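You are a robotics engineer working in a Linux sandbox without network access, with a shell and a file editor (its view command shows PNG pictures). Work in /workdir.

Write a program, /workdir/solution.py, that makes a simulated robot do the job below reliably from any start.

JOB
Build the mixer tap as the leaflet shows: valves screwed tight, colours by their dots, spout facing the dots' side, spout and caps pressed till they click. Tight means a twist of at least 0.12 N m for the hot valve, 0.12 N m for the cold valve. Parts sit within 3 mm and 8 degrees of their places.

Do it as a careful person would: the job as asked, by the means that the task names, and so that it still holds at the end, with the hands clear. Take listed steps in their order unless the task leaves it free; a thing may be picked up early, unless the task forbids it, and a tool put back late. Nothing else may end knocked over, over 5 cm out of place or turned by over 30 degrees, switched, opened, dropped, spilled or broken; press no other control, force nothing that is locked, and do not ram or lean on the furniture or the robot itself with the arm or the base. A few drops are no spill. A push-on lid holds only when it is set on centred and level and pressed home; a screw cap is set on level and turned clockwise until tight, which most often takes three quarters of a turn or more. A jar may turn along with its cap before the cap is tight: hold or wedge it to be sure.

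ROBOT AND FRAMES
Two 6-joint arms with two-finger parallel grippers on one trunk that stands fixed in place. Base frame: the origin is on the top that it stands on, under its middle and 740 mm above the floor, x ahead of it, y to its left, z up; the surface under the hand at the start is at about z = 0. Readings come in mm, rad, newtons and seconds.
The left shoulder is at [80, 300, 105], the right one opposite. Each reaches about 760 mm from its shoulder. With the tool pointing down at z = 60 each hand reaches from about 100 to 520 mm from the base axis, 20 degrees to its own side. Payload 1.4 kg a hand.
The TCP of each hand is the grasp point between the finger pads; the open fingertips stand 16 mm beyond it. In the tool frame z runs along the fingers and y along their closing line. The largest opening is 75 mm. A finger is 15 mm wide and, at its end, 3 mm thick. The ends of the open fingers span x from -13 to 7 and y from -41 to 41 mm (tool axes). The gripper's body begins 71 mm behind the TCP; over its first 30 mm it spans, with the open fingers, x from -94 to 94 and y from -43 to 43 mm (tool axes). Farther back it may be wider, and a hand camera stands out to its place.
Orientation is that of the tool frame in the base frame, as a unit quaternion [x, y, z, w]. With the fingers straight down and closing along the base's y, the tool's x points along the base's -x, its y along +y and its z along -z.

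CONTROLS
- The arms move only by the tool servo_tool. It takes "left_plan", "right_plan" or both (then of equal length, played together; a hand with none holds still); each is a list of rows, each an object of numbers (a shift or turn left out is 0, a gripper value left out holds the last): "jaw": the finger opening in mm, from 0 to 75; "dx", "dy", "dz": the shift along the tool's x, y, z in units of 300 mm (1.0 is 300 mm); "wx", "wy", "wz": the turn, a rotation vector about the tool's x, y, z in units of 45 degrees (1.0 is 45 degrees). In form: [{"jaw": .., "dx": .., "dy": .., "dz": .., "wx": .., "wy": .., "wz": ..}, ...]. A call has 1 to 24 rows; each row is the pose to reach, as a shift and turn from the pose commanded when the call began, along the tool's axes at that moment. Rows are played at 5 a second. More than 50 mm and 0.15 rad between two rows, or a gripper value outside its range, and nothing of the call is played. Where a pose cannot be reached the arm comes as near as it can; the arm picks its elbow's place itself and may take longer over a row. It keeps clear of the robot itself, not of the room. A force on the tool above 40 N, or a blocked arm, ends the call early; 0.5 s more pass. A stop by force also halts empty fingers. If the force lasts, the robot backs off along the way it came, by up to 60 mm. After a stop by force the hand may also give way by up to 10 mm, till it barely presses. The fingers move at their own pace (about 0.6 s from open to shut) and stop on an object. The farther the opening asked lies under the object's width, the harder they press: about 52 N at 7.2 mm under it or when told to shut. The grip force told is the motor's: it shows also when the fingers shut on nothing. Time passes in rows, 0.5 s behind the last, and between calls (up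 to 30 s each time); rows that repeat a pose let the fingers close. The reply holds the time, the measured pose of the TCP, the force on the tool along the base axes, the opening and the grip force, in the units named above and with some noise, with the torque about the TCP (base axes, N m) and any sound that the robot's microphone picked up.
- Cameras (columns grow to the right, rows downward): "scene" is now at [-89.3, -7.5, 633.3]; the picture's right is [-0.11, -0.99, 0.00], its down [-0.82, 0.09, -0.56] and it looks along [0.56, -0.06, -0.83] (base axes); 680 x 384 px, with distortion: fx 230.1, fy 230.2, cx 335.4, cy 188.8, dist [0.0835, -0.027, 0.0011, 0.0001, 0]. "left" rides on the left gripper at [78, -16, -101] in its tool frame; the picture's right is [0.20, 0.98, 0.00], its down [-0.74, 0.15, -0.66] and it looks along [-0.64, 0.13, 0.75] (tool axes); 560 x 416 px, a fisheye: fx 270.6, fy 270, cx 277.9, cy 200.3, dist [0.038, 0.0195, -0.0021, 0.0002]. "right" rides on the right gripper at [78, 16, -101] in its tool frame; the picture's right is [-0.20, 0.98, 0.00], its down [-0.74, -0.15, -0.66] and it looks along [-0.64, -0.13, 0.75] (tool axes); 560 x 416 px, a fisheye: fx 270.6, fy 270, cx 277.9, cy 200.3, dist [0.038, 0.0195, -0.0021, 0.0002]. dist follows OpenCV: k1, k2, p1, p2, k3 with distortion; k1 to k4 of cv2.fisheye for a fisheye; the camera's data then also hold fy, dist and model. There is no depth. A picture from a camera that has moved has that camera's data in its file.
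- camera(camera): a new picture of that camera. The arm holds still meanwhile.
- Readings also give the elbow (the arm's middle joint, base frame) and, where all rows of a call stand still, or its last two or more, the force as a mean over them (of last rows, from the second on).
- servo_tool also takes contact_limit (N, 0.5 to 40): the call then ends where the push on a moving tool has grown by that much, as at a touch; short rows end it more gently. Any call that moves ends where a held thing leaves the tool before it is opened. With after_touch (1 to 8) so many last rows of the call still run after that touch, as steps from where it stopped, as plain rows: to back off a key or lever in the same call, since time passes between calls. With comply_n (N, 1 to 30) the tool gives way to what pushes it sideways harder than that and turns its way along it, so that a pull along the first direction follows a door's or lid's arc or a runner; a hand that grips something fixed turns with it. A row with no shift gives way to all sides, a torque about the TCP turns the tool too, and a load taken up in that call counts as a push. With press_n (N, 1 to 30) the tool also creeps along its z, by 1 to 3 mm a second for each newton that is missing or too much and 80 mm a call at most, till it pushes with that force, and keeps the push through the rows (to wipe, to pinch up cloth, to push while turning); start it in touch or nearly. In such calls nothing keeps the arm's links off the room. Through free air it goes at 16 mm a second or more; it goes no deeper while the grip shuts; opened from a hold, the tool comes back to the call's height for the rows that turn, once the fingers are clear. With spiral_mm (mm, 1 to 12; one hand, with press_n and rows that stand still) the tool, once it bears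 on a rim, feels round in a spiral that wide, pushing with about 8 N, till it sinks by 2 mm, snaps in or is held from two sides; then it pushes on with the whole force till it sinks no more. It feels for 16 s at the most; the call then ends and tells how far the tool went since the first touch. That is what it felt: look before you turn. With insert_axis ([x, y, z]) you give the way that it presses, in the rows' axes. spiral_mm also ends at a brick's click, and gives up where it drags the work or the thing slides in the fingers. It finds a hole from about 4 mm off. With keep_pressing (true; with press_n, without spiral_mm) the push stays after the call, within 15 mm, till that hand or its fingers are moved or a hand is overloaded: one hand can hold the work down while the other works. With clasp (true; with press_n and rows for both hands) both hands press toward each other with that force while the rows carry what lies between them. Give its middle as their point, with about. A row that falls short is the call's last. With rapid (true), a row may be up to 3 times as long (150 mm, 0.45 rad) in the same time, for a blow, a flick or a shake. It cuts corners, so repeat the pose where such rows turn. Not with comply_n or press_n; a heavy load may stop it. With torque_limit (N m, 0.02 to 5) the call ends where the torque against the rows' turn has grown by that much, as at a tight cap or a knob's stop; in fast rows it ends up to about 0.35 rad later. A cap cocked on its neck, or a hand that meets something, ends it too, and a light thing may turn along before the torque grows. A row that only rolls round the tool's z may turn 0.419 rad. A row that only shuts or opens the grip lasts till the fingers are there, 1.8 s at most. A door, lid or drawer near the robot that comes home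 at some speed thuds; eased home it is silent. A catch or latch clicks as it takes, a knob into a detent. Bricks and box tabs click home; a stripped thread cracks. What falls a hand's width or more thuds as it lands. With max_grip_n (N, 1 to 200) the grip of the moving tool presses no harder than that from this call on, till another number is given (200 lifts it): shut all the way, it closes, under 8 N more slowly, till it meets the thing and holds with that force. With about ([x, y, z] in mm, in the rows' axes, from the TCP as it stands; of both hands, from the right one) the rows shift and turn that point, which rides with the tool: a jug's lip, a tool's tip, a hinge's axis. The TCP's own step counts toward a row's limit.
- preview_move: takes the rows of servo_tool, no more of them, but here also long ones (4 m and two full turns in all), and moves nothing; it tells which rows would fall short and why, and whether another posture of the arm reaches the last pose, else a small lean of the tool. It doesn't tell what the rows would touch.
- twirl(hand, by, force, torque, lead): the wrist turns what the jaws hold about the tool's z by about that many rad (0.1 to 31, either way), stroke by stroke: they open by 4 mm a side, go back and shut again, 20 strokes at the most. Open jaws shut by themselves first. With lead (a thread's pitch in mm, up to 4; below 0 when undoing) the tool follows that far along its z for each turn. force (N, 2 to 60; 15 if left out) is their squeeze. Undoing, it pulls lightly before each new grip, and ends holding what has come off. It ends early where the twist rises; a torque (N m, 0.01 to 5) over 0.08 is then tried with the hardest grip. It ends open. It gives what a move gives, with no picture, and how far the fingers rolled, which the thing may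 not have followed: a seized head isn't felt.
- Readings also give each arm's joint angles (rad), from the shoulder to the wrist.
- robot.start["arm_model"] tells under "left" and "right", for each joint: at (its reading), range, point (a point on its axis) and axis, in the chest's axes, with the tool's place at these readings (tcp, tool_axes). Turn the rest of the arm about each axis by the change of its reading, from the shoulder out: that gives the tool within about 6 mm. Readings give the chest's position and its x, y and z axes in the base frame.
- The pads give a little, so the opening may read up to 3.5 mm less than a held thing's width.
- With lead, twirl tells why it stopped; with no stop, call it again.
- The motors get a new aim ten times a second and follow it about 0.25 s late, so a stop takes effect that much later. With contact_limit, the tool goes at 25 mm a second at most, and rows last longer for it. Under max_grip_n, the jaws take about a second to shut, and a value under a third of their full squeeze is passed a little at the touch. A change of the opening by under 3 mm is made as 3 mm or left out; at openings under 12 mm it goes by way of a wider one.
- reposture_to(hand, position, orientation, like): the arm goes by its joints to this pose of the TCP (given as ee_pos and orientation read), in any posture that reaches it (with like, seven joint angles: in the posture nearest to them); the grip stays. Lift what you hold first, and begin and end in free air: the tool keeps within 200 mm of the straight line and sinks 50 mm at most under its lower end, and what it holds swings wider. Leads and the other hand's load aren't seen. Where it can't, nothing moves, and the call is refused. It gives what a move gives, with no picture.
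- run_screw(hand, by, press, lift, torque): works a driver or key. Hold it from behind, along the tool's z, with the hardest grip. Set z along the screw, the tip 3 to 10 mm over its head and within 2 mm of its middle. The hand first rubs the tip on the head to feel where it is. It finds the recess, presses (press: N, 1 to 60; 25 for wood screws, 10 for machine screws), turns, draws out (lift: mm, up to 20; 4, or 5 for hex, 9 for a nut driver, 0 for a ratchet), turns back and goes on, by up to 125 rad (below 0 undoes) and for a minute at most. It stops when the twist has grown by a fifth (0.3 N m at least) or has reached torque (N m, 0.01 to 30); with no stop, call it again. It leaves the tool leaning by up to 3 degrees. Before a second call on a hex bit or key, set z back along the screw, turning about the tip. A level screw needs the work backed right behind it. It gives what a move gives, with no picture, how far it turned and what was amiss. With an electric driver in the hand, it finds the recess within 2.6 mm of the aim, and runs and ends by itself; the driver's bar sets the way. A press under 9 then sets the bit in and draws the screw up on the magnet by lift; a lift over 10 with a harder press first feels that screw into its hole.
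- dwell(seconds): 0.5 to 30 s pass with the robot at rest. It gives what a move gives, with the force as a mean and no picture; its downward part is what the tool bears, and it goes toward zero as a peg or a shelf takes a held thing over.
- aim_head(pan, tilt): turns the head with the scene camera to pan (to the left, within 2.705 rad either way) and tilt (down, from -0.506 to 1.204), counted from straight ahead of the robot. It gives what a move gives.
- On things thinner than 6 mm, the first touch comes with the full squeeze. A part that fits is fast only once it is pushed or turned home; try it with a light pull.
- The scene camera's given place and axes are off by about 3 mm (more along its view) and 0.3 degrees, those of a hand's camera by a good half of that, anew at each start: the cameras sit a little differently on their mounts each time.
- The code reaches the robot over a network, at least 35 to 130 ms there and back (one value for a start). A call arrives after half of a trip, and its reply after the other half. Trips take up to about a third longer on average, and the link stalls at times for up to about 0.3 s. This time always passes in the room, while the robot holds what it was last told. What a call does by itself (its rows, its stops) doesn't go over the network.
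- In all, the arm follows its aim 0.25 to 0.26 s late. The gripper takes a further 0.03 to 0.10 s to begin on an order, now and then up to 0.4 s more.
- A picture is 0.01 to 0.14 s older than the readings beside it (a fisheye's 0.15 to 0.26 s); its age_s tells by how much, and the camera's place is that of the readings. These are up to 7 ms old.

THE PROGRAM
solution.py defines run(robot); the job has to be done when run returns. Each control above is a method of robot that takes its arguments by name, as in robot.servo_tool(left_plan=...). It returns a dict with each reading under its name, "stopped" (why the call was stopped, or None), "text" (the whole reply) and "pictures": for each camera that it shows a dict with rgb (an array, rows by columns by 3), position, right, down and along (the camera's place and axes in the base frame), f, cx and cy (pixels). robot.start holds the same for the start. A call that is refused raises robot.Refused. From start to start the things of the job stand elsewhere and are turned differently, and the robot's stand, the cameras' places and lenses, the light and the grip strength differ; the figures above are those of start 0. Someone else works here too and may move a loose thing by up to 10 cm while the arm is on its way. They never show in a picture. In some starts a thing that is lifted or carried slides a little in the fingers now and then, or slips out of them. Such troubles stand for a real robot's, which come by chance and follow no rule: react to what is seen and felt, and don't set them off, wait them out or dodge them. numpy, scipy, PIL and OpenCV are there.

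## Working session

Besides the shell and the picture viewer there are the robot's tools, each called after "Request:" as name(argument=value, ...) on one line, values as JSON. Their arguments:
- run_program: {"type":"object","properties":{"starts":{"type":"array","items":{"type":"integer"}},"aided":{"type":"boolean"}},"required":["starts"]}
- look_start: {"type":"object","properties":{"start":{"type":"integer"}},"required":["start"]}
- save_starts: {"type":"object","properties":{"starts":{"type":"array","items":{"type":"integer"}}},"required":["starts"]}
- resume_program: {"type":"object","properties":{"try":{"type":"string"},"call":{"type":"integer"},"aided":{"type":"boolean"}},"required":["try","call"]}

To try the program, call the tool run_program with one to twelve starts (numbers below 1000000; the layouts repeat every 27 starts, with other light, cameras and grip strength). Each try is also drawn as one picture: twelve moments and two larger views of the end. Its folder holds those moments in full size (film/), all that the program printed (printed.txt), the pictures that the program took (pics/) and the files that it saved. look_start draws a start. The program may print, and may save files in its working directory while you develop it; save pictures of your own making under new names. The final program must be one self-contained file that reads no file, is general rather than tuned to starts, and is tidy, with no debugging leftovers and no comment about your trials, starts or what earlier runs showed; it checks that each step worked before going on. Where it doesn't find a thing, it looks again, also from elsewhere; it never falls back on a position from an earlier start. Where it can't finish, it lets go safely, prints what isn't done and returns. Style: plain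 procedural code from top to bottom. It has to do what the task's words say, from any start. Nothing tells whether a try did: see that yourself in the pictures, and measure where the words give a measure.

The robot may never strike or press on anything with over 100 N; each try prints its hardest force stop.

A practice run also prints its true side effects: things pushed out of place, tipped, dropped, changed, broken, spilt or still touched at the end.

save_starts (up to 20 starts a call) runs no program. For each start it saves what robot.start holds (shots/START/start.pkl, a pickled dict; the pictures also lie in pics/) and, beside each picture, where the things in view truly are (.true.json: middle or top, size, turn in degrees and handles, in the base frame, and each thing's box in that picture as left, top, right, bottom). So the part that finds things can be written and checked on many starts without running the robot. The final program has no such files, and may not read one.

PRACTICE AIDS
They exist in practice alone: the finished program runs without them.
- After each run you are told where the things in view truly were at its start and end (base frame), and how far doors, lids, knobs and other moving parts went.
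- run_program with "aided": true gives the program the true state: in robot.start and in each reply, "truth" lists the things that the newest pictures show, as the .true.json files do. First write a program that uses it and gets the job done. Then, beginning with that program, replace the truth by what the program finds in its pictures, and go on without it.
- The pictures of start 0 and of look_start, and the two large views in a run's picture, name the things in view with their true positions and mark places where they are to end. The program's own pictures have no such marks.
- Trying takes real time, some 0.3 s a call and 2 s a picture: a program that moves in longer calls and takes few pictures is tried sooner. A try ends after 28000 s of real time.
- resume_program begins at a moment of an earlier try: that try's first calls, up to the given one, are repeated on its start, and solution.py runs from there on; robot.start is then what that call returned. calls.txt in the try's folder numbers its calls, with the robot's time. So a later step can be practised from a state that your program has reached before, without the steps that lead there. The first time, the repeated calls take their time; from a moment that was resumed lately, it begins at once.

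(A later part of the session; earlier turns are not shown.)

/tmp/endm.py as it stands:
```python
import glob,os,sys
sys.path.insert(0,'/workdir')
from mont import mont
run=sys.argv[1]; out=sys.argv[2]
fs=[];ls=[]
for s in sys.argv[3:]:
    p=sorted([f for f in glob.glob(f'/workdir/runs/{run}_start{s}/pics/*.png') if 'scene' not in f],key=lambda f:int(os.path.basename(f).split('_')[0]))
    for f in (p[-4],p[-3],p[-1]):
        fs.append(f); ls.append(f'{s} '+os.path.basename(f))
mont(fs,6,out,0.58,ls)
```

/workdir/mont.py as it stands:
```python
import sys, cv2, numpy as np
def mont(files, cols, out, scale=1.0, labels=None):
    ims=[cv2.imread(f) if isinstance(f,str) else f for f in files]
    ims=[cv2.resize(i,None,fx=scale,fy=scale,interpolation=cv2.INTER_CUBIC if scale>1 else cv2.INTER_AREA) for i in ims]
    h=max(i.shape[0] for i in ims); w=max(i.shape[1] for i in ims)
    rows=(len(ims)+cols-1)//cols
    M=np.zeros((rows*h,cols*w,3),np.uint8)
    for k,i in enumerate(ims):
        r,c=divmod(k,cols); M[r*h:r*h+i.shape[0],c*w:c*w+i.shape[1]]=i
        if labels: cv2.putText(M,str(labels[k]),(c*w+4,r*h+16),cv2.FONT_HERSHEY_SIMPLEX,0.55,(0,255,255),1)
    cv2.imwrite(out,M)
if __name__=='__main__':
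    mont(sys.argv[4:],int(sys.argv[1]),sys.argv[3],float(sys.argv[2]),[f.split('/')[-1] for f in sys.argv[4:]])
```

Request:
run_program(starts=[247,248,249,250,251,252,253,254,255,273,347,370])

```text
start 247: the program ran to its end; ended at 1576 s after 772 calls; force stops 1, the hardest at 40 N; side effects: none; picture: runs/091_start247/film.png
truly, at the start (base frame, mm): valve cover middle [361.0, 182.0, 13.0], turned 154.0 degrees; cross handle middle [356.0, -150.0, 9.0], turned -159.0 degrees; valve cover middle [275.0, 101.0, 13.0], turned -24.0 degrees; cross handle middle [246.0, -141.0, 9.0], turned 80.0 degrees; hot valve middle [456.0, -136.0, 11.0], turned 100.0 degrees; index cap middle [57.0, 65.0, 6.0], turned 126.0 degrees; cold valve middle [613.0, -135.0, 11.0], turned 7.0 degrees; index cap middle [530.0, 2.0, 6.0], turned 30.0 degrees; spout middle [160.0, -107.0, 88.0], turned 180.0 degrees; tap leaflet middle [420.0, -340.0, 133.0], turned -174.0 degrees
truly, at the end (base frame, mm): valve cover middle [285.0, 0.0, 75.0], turned -149.0 degrees; cross handle middle [435.0, 0.0, 97.0], turned 179.0 degrees; valve cover middle [435.0, 0.0, 75.0], turned -8.0 degrees; cross handle middle [285.0, 0.0, 97.0], turned 93.0 degrees; index cap middle [435.0, 0.0, 113.0], turned -146.0 degrees; index cap middle [285.0, 0.0, 113.0], turned -15.0 degrees; spout middle [360.0, 43.0, 123.0], turned 180.0 degrees
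The tap is built.

start 248: the program ran to its end; ended at 2071 s after 1006 calls; force stops 1, the hardest at 40 N; side effects: none; picture: runs/091_start248/film.png
truly, at the start (base frame, mm): valve cover middle [341.0, 299.0, 13.0], turned 10.0 degrees; cross handle middle [475.0, 79.0, 9.0], turned 20.0 degrees; valve cover middle [224.0, 160.0, 13.0], turned 119.0 degrees; cross handle middle [133.0, 69.0, 9.0], turned 62.0 degrees; hot valve middle [596.0, 191.0, 11.0], turned -158.0 degrees; index cap middle [115.0, -181.0, 6.0], turned -25.0 degrees; cold valve middle [683.0, 266.0, 11.0], turned 22.0 degrees; index cap middle [707.0, 403.0, 6.0], turned 100.0 degrees; spout middle [295.0, -69.0, 88.0], turned -135.0 degrees; tap leaflet middle [605.0, -81.0, 133.0], turned -127.0 degrees
truly, at the end (base frame, mm): valve cover middle [307.0, 95.0, 75.0], turned 45.0 degrees; cross handle middle [414.0, 201.0, 97.0], turned -45.0 degrees; valve cover middle [414.0, 202.0, 75.0], turned -119.0 degrees; cross handle middle [307.0, 95.0, 97.0], turned 45.0 degrees; index cap middle [308.0, 95.0, 113.0], turned 99.0 degrees; spout middle [331.0, 179.0, 123.0], turned -135.0 degrees
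The tap is built.

start 249: the program ran to its end; ended at 1389 s after 714 calls; force stops 0; side effects: none; picture: runs/091_start249/film.png
truly, at the start (base frame, mm): valve cover middle [462.0, 328.0, 13.0], turned 50.0 degrees; cross handle middle [324.0, 293.0, 9.0], turned -82.0 degrees; valve cover middle [177.0, -111.0, 13.0], turned -169.0 degrees; cross handle middle [226.0, 253.0, 9.0], turned 128.0 degrees; hot valve middle [550.0, 157.0, 11.0], turned -77.0 degrees; index cap middle [182.0, 71.0, 6.0], turned 111.0 degrees; cold valve middle [726.0, 131.0, 11.0], turned -134.0 degrees; index cap middle [447.0, 420.0, 6.0], turned -136.0 degrees; spout middle [295.0, -69.0, 88.0], turned -135.0 degrees; tap leaflet middle [567.0, -113.0, 133.0], turned -135.0 degrees
truly, at the end (base frame, mm): valve cover middle [308.0, 96.0, 75.0], turned 4.0 degrees; cross handle middle [307.0, 95.0, 97.0], turned -45.0 degrees; valve cover middle [413.0, 201.0, 75.0], turned -155.0 degrees; cross handle middle [414.0, 202.0, 97.0], turned 47.0 degrees; index cap middle [308.0, 95.0, 113.0], turned -106.0 degrees; spout middle [330.0, 179.0, 123.0], turned -135.0 degrees
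The tap is built.

start 250: the program ran to its end; ended at 1198 s after 652 calls; force stops 0; side effects: none; picture: runs/091_start250/film.png
truly, at the start (base frame, mm): valve cover middle [546.0, 352.0, 13.0], turned 39.0 degrees; cross handle middle [340.0, 347.0, 9.0], turned 10.0 degrees; valve cover middle [164.0, 55.0, 13.0], turned -168.0 degrees; cross handle middle [163.0, -133.0, 9.0], turned -10.0 degrees; hot valve middle [492.0, 102.0, 11.0], turned -169.0 degrees; index cap middle [15.0, -106.0, 6.0], turned 7.0 degrees; cold valve middle [478.0, 380.0, 11.0], turned -156.0 degrees; index cap middle [465.0, 462.0, 6.0], turned -87.0 degrees; spout middle [260.0, -104.0, 88.0], turned -135.0 degrees; tap leaflet middle [591.0, -66.0, 133.0], turned -135.0 degrees
truly, at the end (base frame, mm): valve cover middle [272.0, 60.0, 75.0], turned -34.0 degrees; cross handle middle [378.0, 166.0, 97.0], turned -43.0 degrees; valve cover middle [379.0, 166.0, 75.0], turned -64.0 degrees; cross handle middle [272.0, 60.0, 97.0], turned 43.0 degrees; index cap middle [378.0, 166.0, 113.0], turned 114.0 degrees; index cap middle [272.0, 60.0, 113.0], turned 123.0 degrees; spout middle [295.0, 144.0, 123.0], turned -135.0 degrees
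The tap is built.

start 251: the program ran to its end; ended at 1519 s after 778 calls; force stops 0; side effects: none; picture: runs/091_start251/film.png
truly, at the start (base frame, mm): valve cover middle [191.0, -62.0, 13.0], turned 42.0 degrees; cross handle middle [114.0, -18.0, 9.0], turned -150.0 degrees; valve cover middle [745.0, -275.0, 13.0], turned 113.0 degrees; cross handle middle [336.0, -363.0, 9.0], turned -33.0 degrees; hot valve middle [354.0, -89.0, 11.0], turned 66.0 degrees; index cap middle [534.0, -511.0, 6.0], turned 28.0 degrees; cold valve middle [297.0, -28.0, 42.0], turned 100.0 degrees; index cap middle [139.0, -81.0, 6.0], turned 37.0 degrees; spout middle [599.0, -306.0, 88.0], turned -45.0 degrees; tap leaflet middle [593.0, -11.0, 133.0], turned -45.0 degrees
truly, at the end (base frame, mm): valve cover middle [329.0, -187.0, 75.0], turned -32.0 degrees; cross handle middle [329.0, -188.0, 97.0], turned 45.0 degrees; valve cover middle [435.0, -293.0, 75.0], turned -167.0 degrees; cross handle middle [435.0, -294.0, 97.0], turned -44.0 degrees; index cap middle [329.0, -187.0, 113.0], turned 102.0 degrees; index cap middle [435.0, -293.0, 113.0], turned 37.0 degrees; spout middle [352.0, -271.0, 123.0], turned -45.0 degrees
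The tap is built.

start 252: the program ran to its end; ended at 1611 s after 884 calls; force stops 0; side effects: none; picture: runs/091_start252/film.png
truly, at the start (base frame, mm): valve cover middle [353.0, 36.0, 13.0], turned 120.0 degrees; cross handle middle [447.0, 155.0, 9.0], turned 111.0 degrees; valve cover middle [101.0, -59.0, 13.0], turned 171.0 degrees; cross handle middle [-66.0, -81.0, 9.0], turned 57.0 degrees; hot valve middle [502.0, 233.0, 42.0], turned -135.0 degrees; index cap middle [79.0, 2.0, 6.0], turned 50.0 degrees; cold valve middle [630.0, 248.0, 11.0], turned 102.0 degrees; index cap middle [457.0, 413.0, 6.0], turned -154.0 degrees; spout middle [224.0, -69.0, 88.0], turned -135.0 degrees; tap leaflet middle [571.0, -44.0, 133.0], turned -139.0 degrees
truly, at the end (base frame, mm): valve cover middle [237.0, 95.0, 75.0], turned 60.0 degrees; cross handle middle [343.0, 201.0, 97.0], turned 134.0 degrees; valve cover middle [343.0, 202.0, 75.0], turned -99.0 degrees; cross handle middle [237.0, 96.0, 97.0], turned 48.0 degrees; index cap middle [343.0, 202.0, 113.0], turned 3.0 degrees; index cap middle [237.0, 95.0, 113.0], turned -140.0 degrees; spout middle [260.0, 179.0, 123.0], turned -135.0 degrees
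The tap is built.

start 253: the program ran to its end; ended at 1402 s after 718 calls; force stops 0; side effects: none; picture: runs/091_start253/film.png
truly, at the start (base frame, mm): valve cover middle [271.0, -46.0, 13.0], turned 115.0 degrees; cross handle middle [306.0, 478.0, 9.0], turned 170.0 degrees; valve cover middle [84.0, 156.0, 13.0], turned 10.0 degrees; cross handle middle [149.0, -245.0, 9.0], turned -10.0 degrees; hot valve middle [547.0, 181.0, 11.0], turned 0.0 degrees; index cap middle [70.0, 82.0, 6.0], turned -102.0 degrees; cold valve middle [600.0, 258.0, 11.0], turned -146.0 degrees; index cap middle [410.0, 305.0, 6.0], turned -18.0 degrees; spout middle [189.0, -104.0, 88.0], turned -135.0 degrees; tap leaflet middle [507.0, -113.0, 133.0], turned -136.0 degrees
truly, at the end (base frame, mm): valve cover middle [202.0, 60.0, 75.0], turned 130.0 degrees; cross handle middle [307.0, 166.0, 97.0], turned 133.0 degrees; valve cover middle [308.0, 166.0, 75.0], turned -6.0 degrees; cross handle middle [202.0, 60.0, 97.0], turned 132.0 degrees; index cap middle [308.0, 166.0, 113.0], turned -147.0 degrees; index cap middle [202.0, 60.0, 113.0], turned -31.0 degrees; spout middle [224.0, 143.0, 123.0], turned -135.0 degrees
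The tap is built.

start 254: the program ran to its end; ended at 1091 s after 573 calls; force stops 0; side effects: none; picture: runs/091_start254/film.png
truly, at the start (base frame, mm): cross handle middle [430.0, 116.0, 9.0], turned -147.0 degrees; valve cover middle [72.0, 74.0, 13.0], turned 128.0 degrees; cross handle middle [241.0, 278.0, 9.0], turned -71.0 degrees; hot valve middle [474.0, 202.0, 11.0], turned -123.0 degrees; index cap middle [135.0, 19.0, 6.0], turned 19.0 degrees; cold valve middle [442.0, 314.0, 11.0], turned 67.0 degrees; index cap middle [473.0, 489.0, 6.0], turned 103.0 degrees; spout middle [260.0, -33.0, 88.0], turned -135.0 degrees; tap leaflet middle [596.0, 46.0, 133.0], turned -139.0 degrees
truly, at the end (base frame, mm): valve cover middle [272.0, 130.0, 75.0], turned 165.0 degrees; cross handle middle [379.0, 237.0, 97.0], turned -135.0 degrees; valve cover middle [378.0, 237.0, 75.0], turned 124.0 degrees; cross handle middle [273.0, 131.0, 97.0], turned -42.0 degrees; index cap middle [378.0, 237.0, 113.0], turned 50.0 degrees; index cap middle [272.0, 131.0, 113.0], turned 147.0 degrees; spout middle [295.0, 214.0, 123.0], turned -136.0 degrees
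The tap is built.

start 255: the program ran to its end; ended at 1392 s after 721 calls; force stops 0; side effects: none; picture: runs/091_start255/film.png
truly, at the start (base frame, mm): valve cover middle [289.0, -366.0, 13.0], turned 125.0 degrees; cross handle middle [249.0, -294.0, 9.0], turned 70.0 degrees; valve cover middle [675.0, -396.0, 13.0], turned -9.0 degrees; cross handle middle [585.0, -509.0, 9.0], turned -111.0 degrees; hot valve middle [323.0, -76.0, 11.0], turned -158.0 degrees; index cap middle [551.0, -689.0, 6.0], turned 60.0 degrees; cold valve middle [402.0, -39.0, 11.0], turned -78.0 degrees; index cap middle [232.0, 134.0, 6.0], turned -170.0 degrees; spout middle [599.0, -306.0, 88.0], turned -45.0 degrees; tap leaflet middle [548.0, 49.0, 133.0], turned -39.0 degrees
truly, at the end (base frame, mm): valve cover middle [329.0, -188.0, 75.0], turned -145.0 degrees; cross handle middle [329.0, -187.0, 97.0], turned 43.0 degrees; valve cover middle [435.0, -293.0, 75.0], turned -31.0 degrees; cross handle middle [435.0, -294.0, 97.0], turned -45.0 degrees; index cap middle [329.0, -187.0, 113.0], turned 104.0 degrees; index cap middle [435.0, -293.0, 113.0], turned 115.0 degrees; spout middle [352.0, -271.0, 123.0], turned -45.0 degrees
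The tap is built.

start 273: the program ran to its end; ended at 2200 s after 1017 calls; force stops 0; side effects: none; picture: runs/091_start273/film.png
truly, at the start (base frame, mm): valve cover middle [266.0, 515.0, 13.0], turned -18.0 degrees; cross handle middle [192.0, 396.0, 9.0], turned -83.0 degrees; valve cover middle [82.0, 38.0, 13.0], turned 178.0 degrees; cross handle middle [324.0, 97.0, 9.0], turned -170.0 degrees; hot valve middle [326.0, 392.0, 11.0], turned -126.0 degrees; index cap middle [14.0, -175.0, 6.0], turned 123.0 degrees; cold valve middle [563.0, 352.0, 11.0], turned -64.0 degrees; index cap middle [588.0, 456.0, 6.0], turned 50.0 degrees; spout middle [189.0, -33.0, 88.0], turned -135.0 degrees; tap leaflet middle [530.0, 37.0, 133.0], turned -145.0 degrees
truly, at the end (base frame, mm): valve cover middle [308.0, 237.0, 75.0], turned -64.0 degrees; cross handle middle [308.0, 237.0, 97.0], turned 134.0 degrees; valve cover middle [201.0, 131.0, 75.0], turned 72.0 degrees; cross handle middle [201.0, 131.0, 97.0], turned -48.0 degrees; index cap middle [308.0, 237.0, 113.0], turned -178.0 degrees; index cap middle [202.0, 131.0, 113.0], turned 80.0 degrees; spout middle [224.0, 214.0, 123.0], turned -135.0 degrees
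The tap is built.

start 347: the program ran to its end; ended at 1391 s after 731 calls; force stops 0; side effects: none; picture: runs/091_start347/film.png
truly, at the start (base frame, mm): valve cover middle [139.0, 516.0, 13.0], turned 179.0 degrees; cross handle middle [-33.0, 482.0, 9.0], turned -53.0 degrees; valve cover middle [150.0, -43.0, 13.0], turned 99.0 degrees; cross handle middle [358.0, -25.0, 9.0], turned -117.0 degrees; hot valve middle [364.0, 358.0, 11.0], turned -154.0 degrees; index cap middle [273.0, 12.0, 6.0], turned -137.0 degrees; cold valve middle [399.0, 534.0, 11.0], turned -139.0 degrees; index cap middle [214.0, 589.0, 6.0], turned -88.0 degrees; spout middle [357.0, 110.0, 88.0], turned -90.0 degrees; tap leaflet middle [582.0, 222.0, 133.0], turned -89.0 degrees
truly, at the end (base frame, mm): valve cover middle [250.0, 235.0, 75.0], turned 180.0 degrees; cross handle middle [250.0, 385.0, 97.0], turned -93.0 degrees; valve cover middle [250.0, 385.0, 75.0], turned -95.0 degrees; cross handle middle [250.0, 235.0, 97.0], turned -88.0 degrees; index cap middle [250.0, 385.0, 113.0], turned -32.0 degrees; index cap middle [250.0, 235.0, 113.0], turned 122.0 degrees; spout middle [207.0, 309.0, 123.0], turned -89.0 degrees
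The tap is built.

start 370: the program ran to its end; ended at 1385 s after 704 calls; force stops 0; side effects: none; picture: runs/091_start370/film.png
truly, at the start (base frame, mm): valve cover middle [240.0, 601.0, 13.0], turned 163.0 degrees; cross handle middle [447.0, 580.0, 9.0], turned 102.0 degrees; valve cover middle [27.0, 119.0, 13.0], turned -149.0 degrees; cross handle middle [213.0, -47.0, 9.0], turned -73.0 degrees; hot valve middle [327.0, 418.0, 11.0], turned 159.0 degrees; index cap middle [374.0, -137.0, 6.0], turned 39.0 degrees; cold valve middle [384.0, 645.0, 11.0], turned 179.0 degrees; index cap middle [287.0, 739.0, 6.0], turned 59.0 degrees; spout middle [357.0, 60.0, 88.0], turned -90.0 degrees; tap leaflet middle [563.0, 303.0, 133.0], turned -87.0 degrees
truly, at the end (base frame, mm): valve cover middle [250.0, 335.0, 75.0], turned -151.0 degrees; cross handle middle [250.0, 335.0, 97.0], turned 88.0 degrees; valve cover middle [251.0, 185.0, 75.0], turned 106.0 degrees; cross handle middle [250.0, 185.0, 98.0], turned -87.0 degrees; index cap middle [250.0, 335.0, 113.0], turned 147.0 degrees; index cap middle [250.0, 185.0, 113.0], turned -18.0 degrees; spout middle [207.0, 260.0, 123.0], turned -90.0 degrees
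The tap is built.
```

```bash
cd /workdir; ls runs/091_start248/pics | tail -8; python3 /tmp/endm.py 091 /tmp/out.png 247 248 249 250 251 252 253 254 255 273 347 370; python3 mont.py 4 0.8 /tmp/m.png $(ls runs/091_start248/pics/*.png | tail -6) $(ls runs/091_start249/pics/*.png | tail -6); ls -la solution.py; ls runs/091_start248
```

```text
981_left.json
981_left.png
986_right.json
986_right.png
996_right.json
996_right.png
999_right.json
999_right.png
-rw-r--r-- 1 agent agent 138468 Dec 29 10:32 solution.py
calls.txt
film
film.png
pics
printed.txt
solution.py
```

View /tmp/out.png

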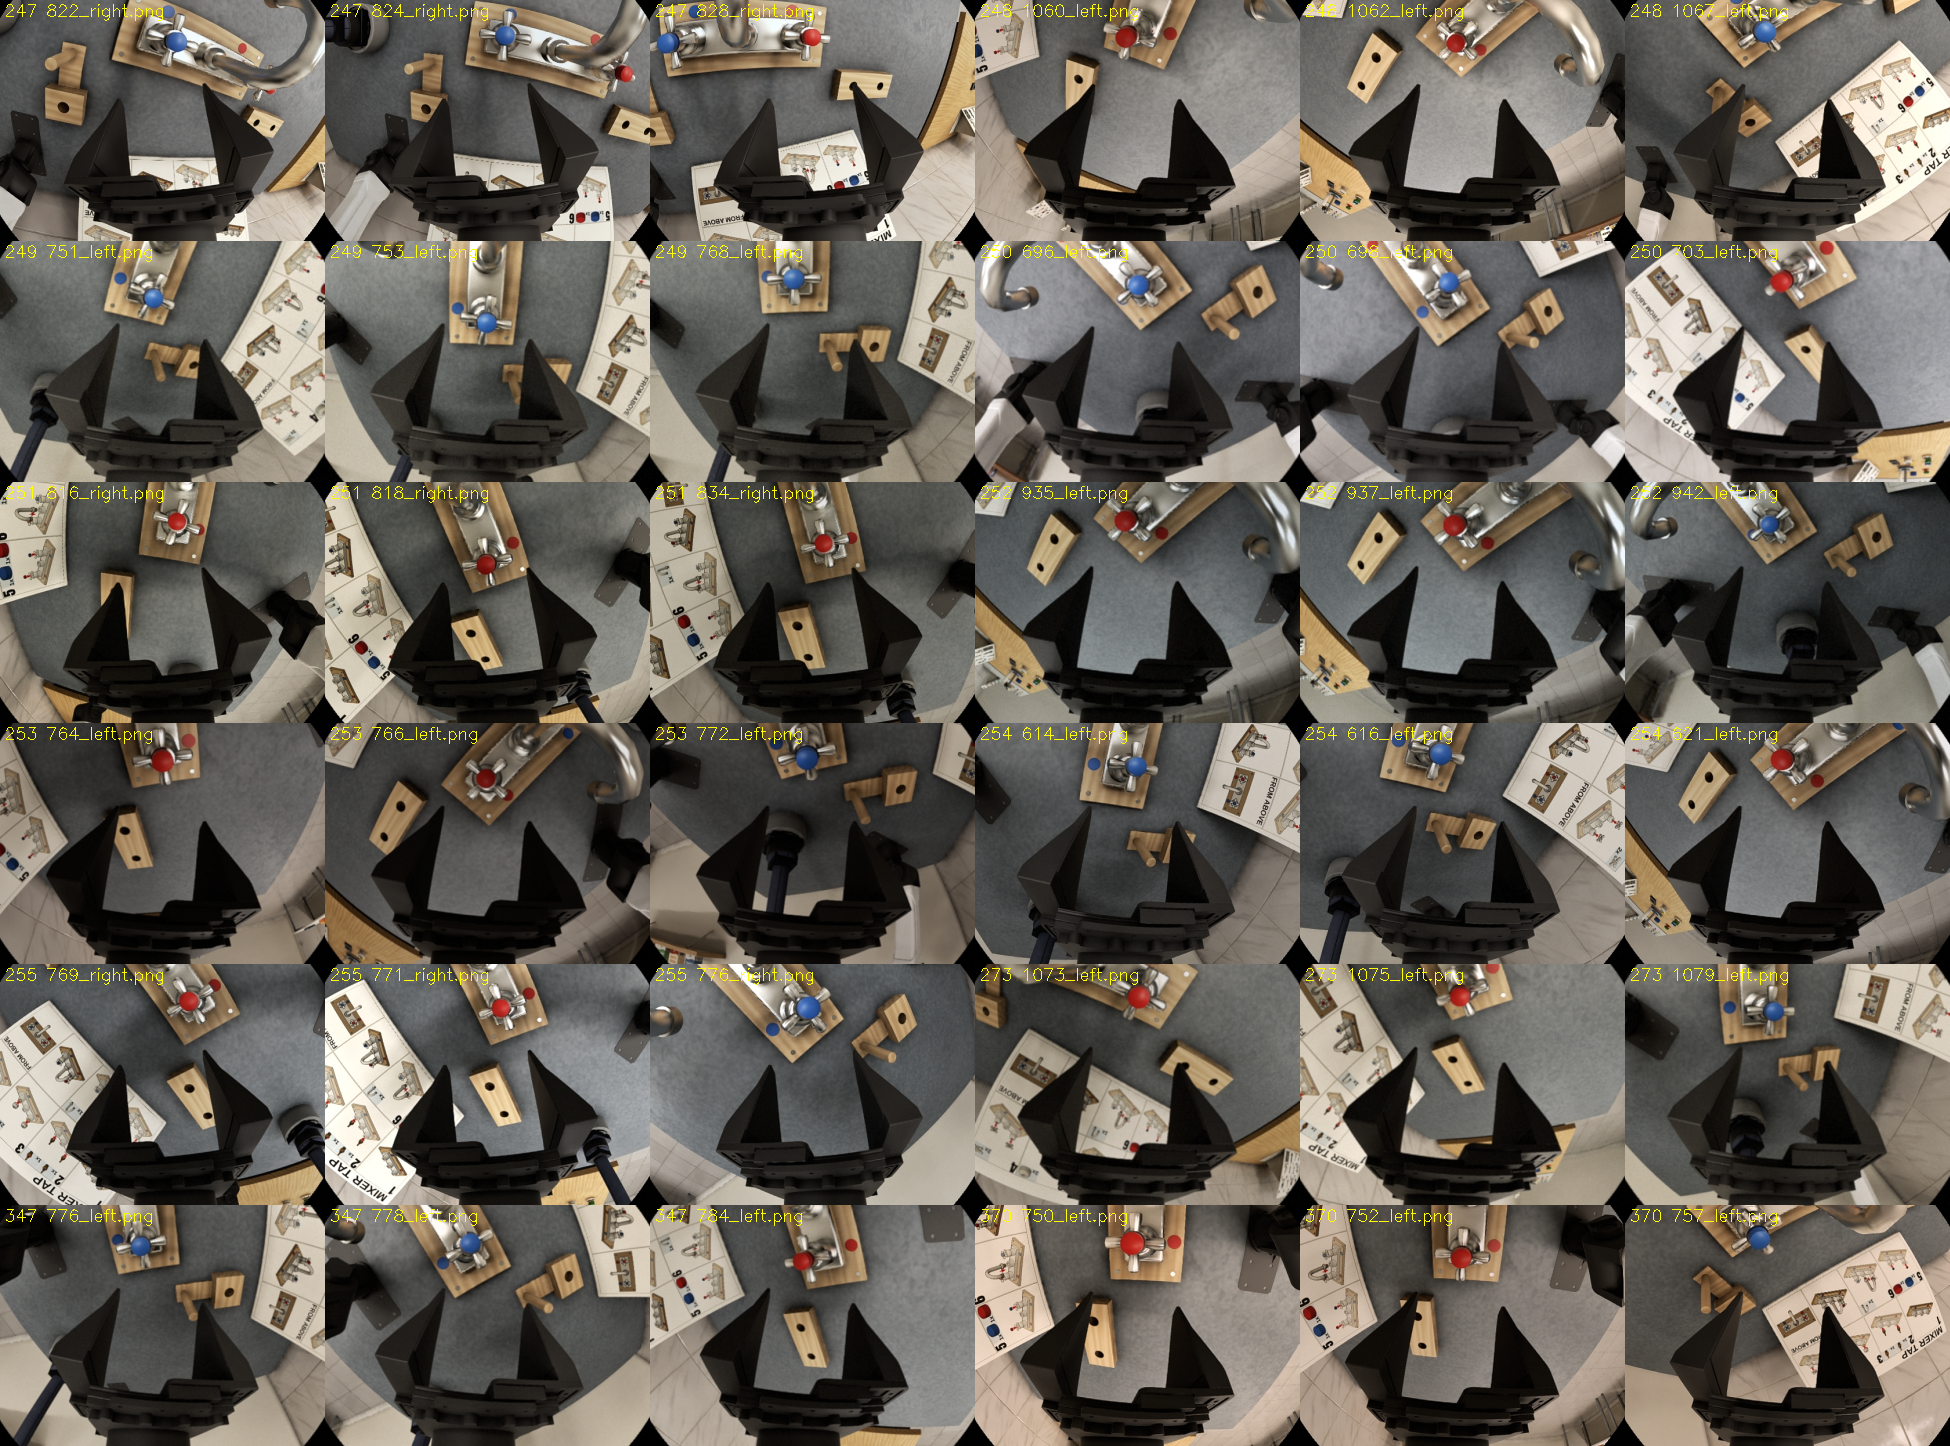

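View /workdir/runs/091_start248/film.png

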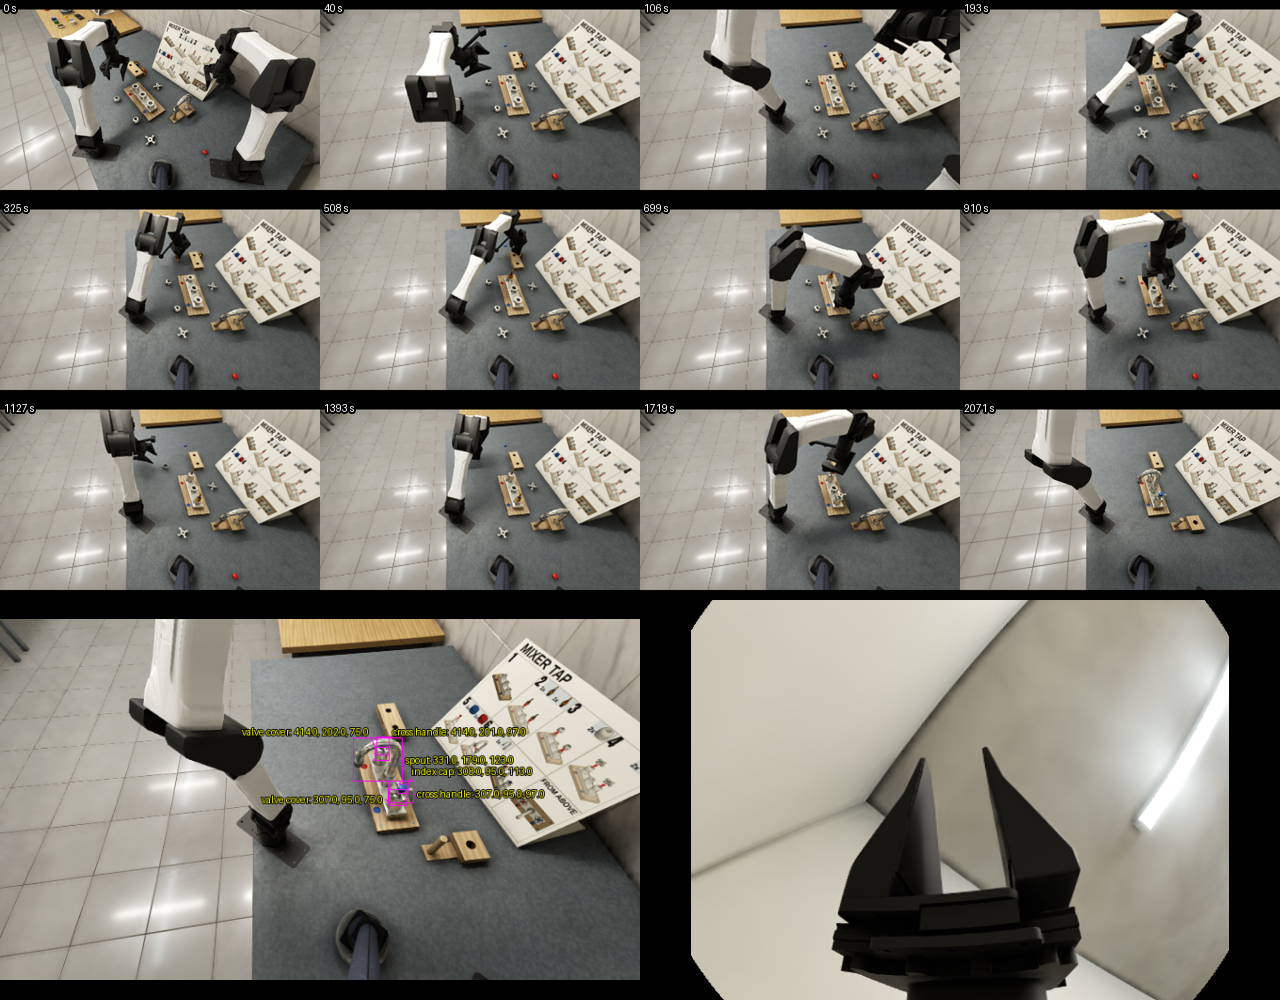

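View /workdir/runs/091_start249/film.png

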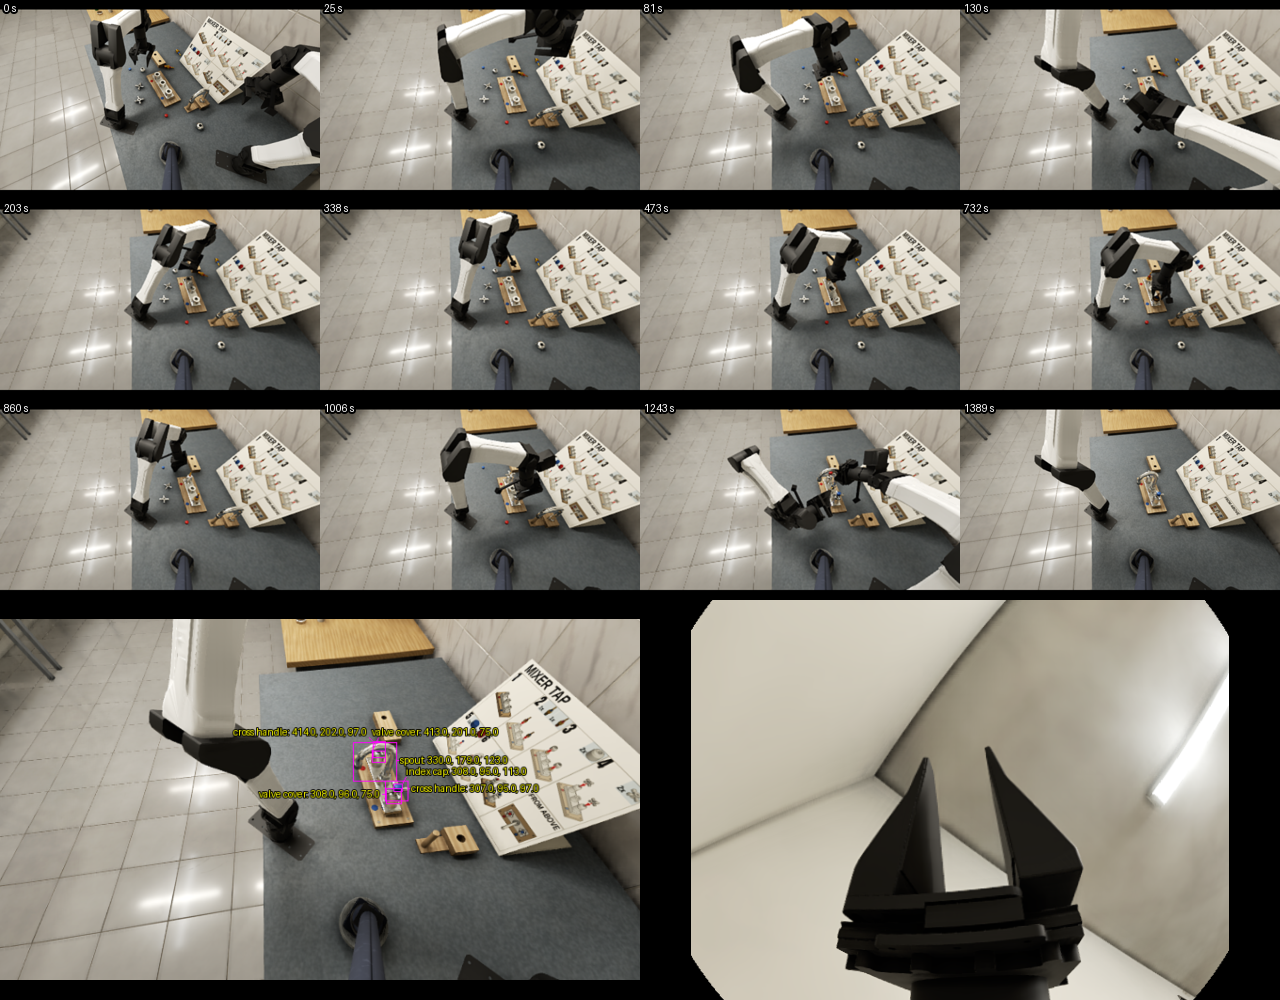

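```bash
cd /workdir; python3 mont.py 4 0.8 /tmp/m.png $(ls runs/091_start249/pics/*.png | sort -t/ -k4 -n | tail -16); for s in 247 248 249 250 251 252 253 254 255 273 347 370; do echo "== $s: $(tail -2 runs/091_start$s/printed.txt | tr '\n' ' ') | clicks $(grep -ci click runs/091_start$s/calls.txt) thud $(grep -ci thud runs/091_start$s/calls.txt) left $(grep -ci 'left the\|leaves\|slipp' runs/091_start$s/calls.txt)"; done; tail -5 runs/091_start249/calls.txt | cut -c1-250; cmp solution.py runs/091_start249/solution.py && echo same
```

```text
== 247: The tap is built.  | clicks 0 thud 0 left 0
== 248: The tap is built.  | clicks 0 thud 0 left 0
== 249: The tap is built.  | clicks 0 thud 0 left 0
== 250: The tap is built.  | clicks 0 thud 0 left 0
== 251: The tap is built.  | clicks 0 thud 0 left 0
== 252: The tap is built.  | clicks 0 thud 0 left 0
== 253: The tap is built.  | clicks 0 thud 0 left 0
== 254: The tap is built.  | clicks 0 thud 0 left 0
== 255: The tap is built.  | clicks 0 thud 0 left 0
== 273: The tap is built.  | clicks 0 thud 0 left 0
== 347: The tap is built.  | clicks 0 thud 0 left 0
== 370: The tap is built.  | clicks 0 thud 0 left 0
710 1376.2 s camera
711 1379.3 s servo_tool
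712 1379.4 s camera
713 1385.7 s servo_tool
714 1388.9 s servo_tool
same
```

View /tmp/m.png

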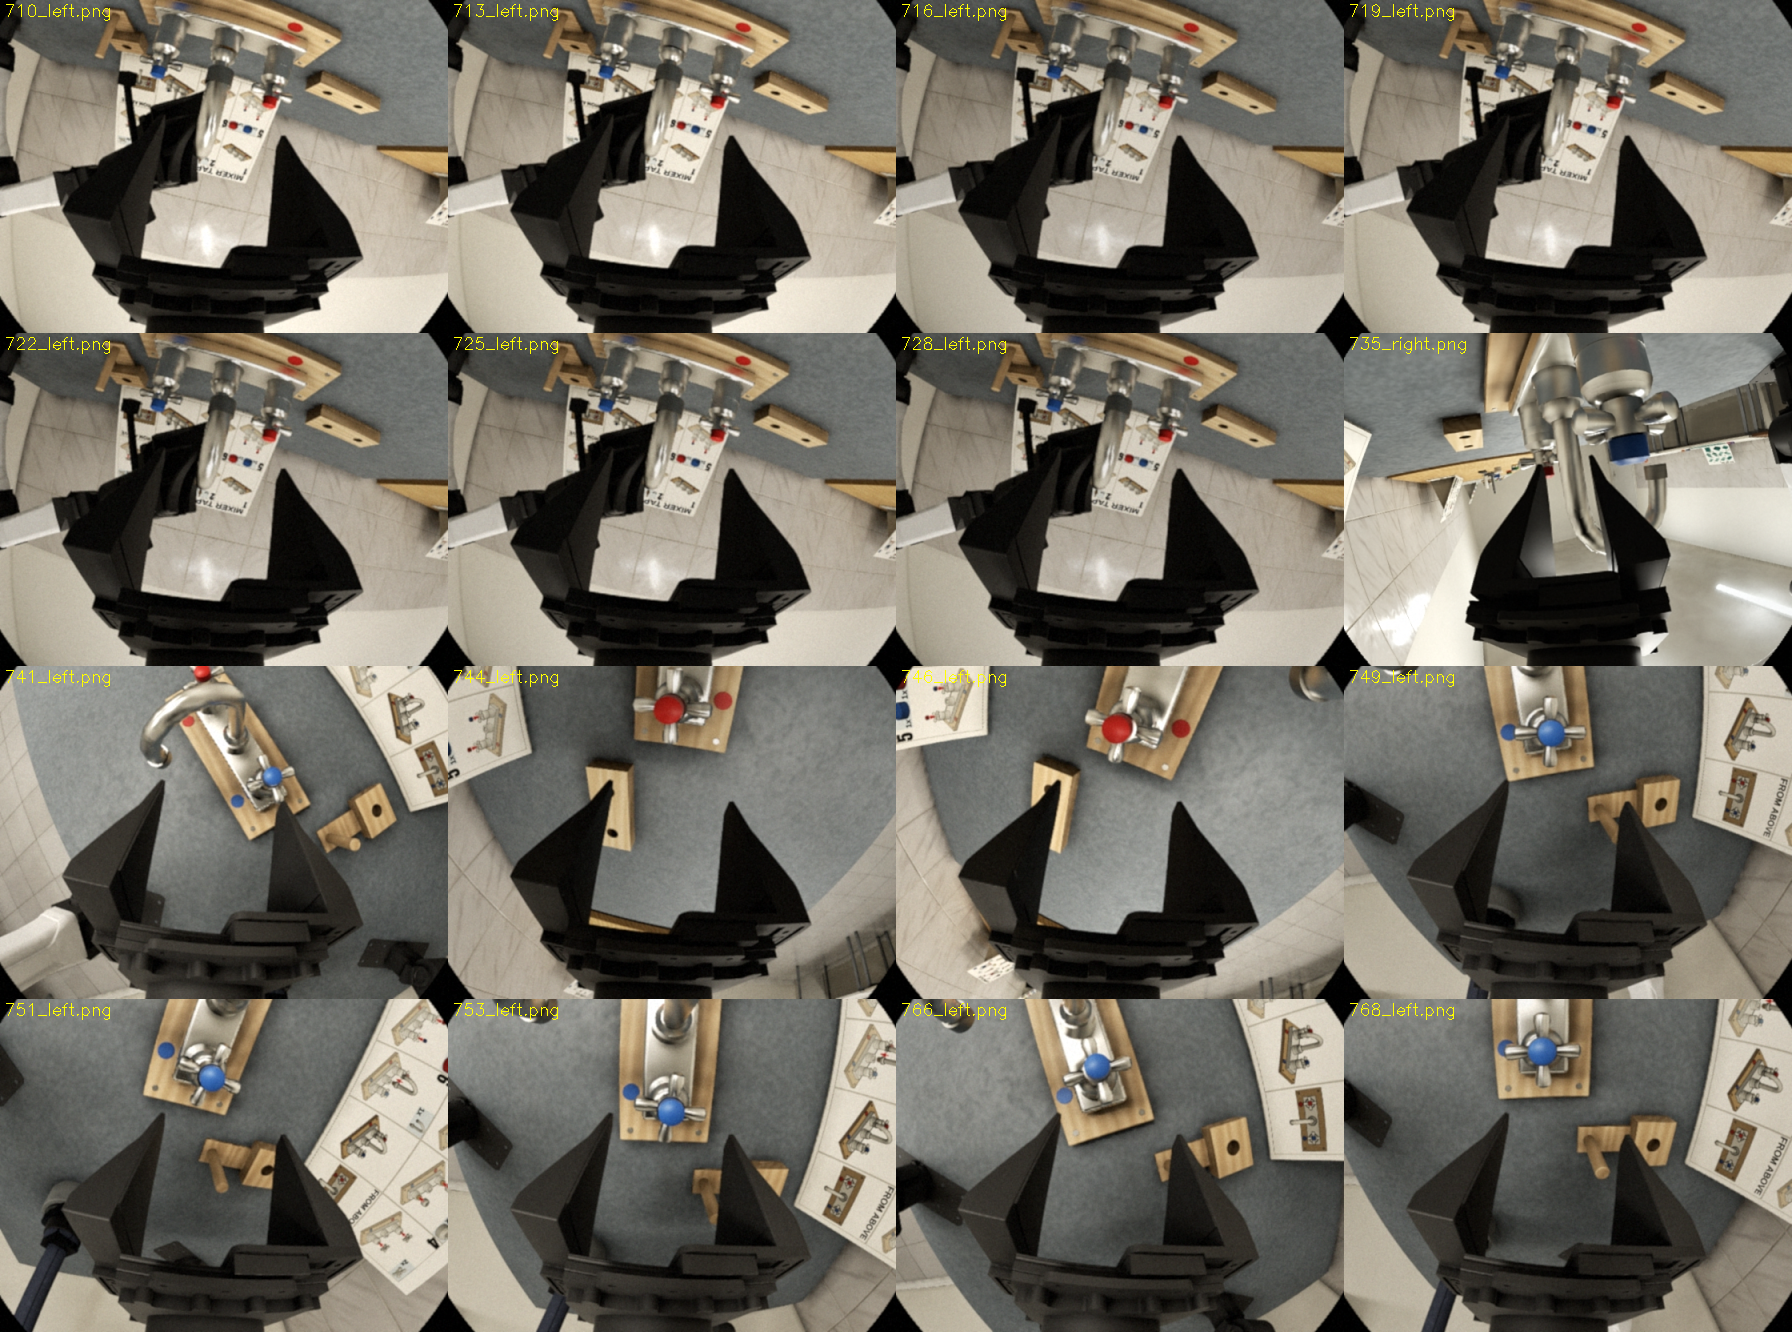

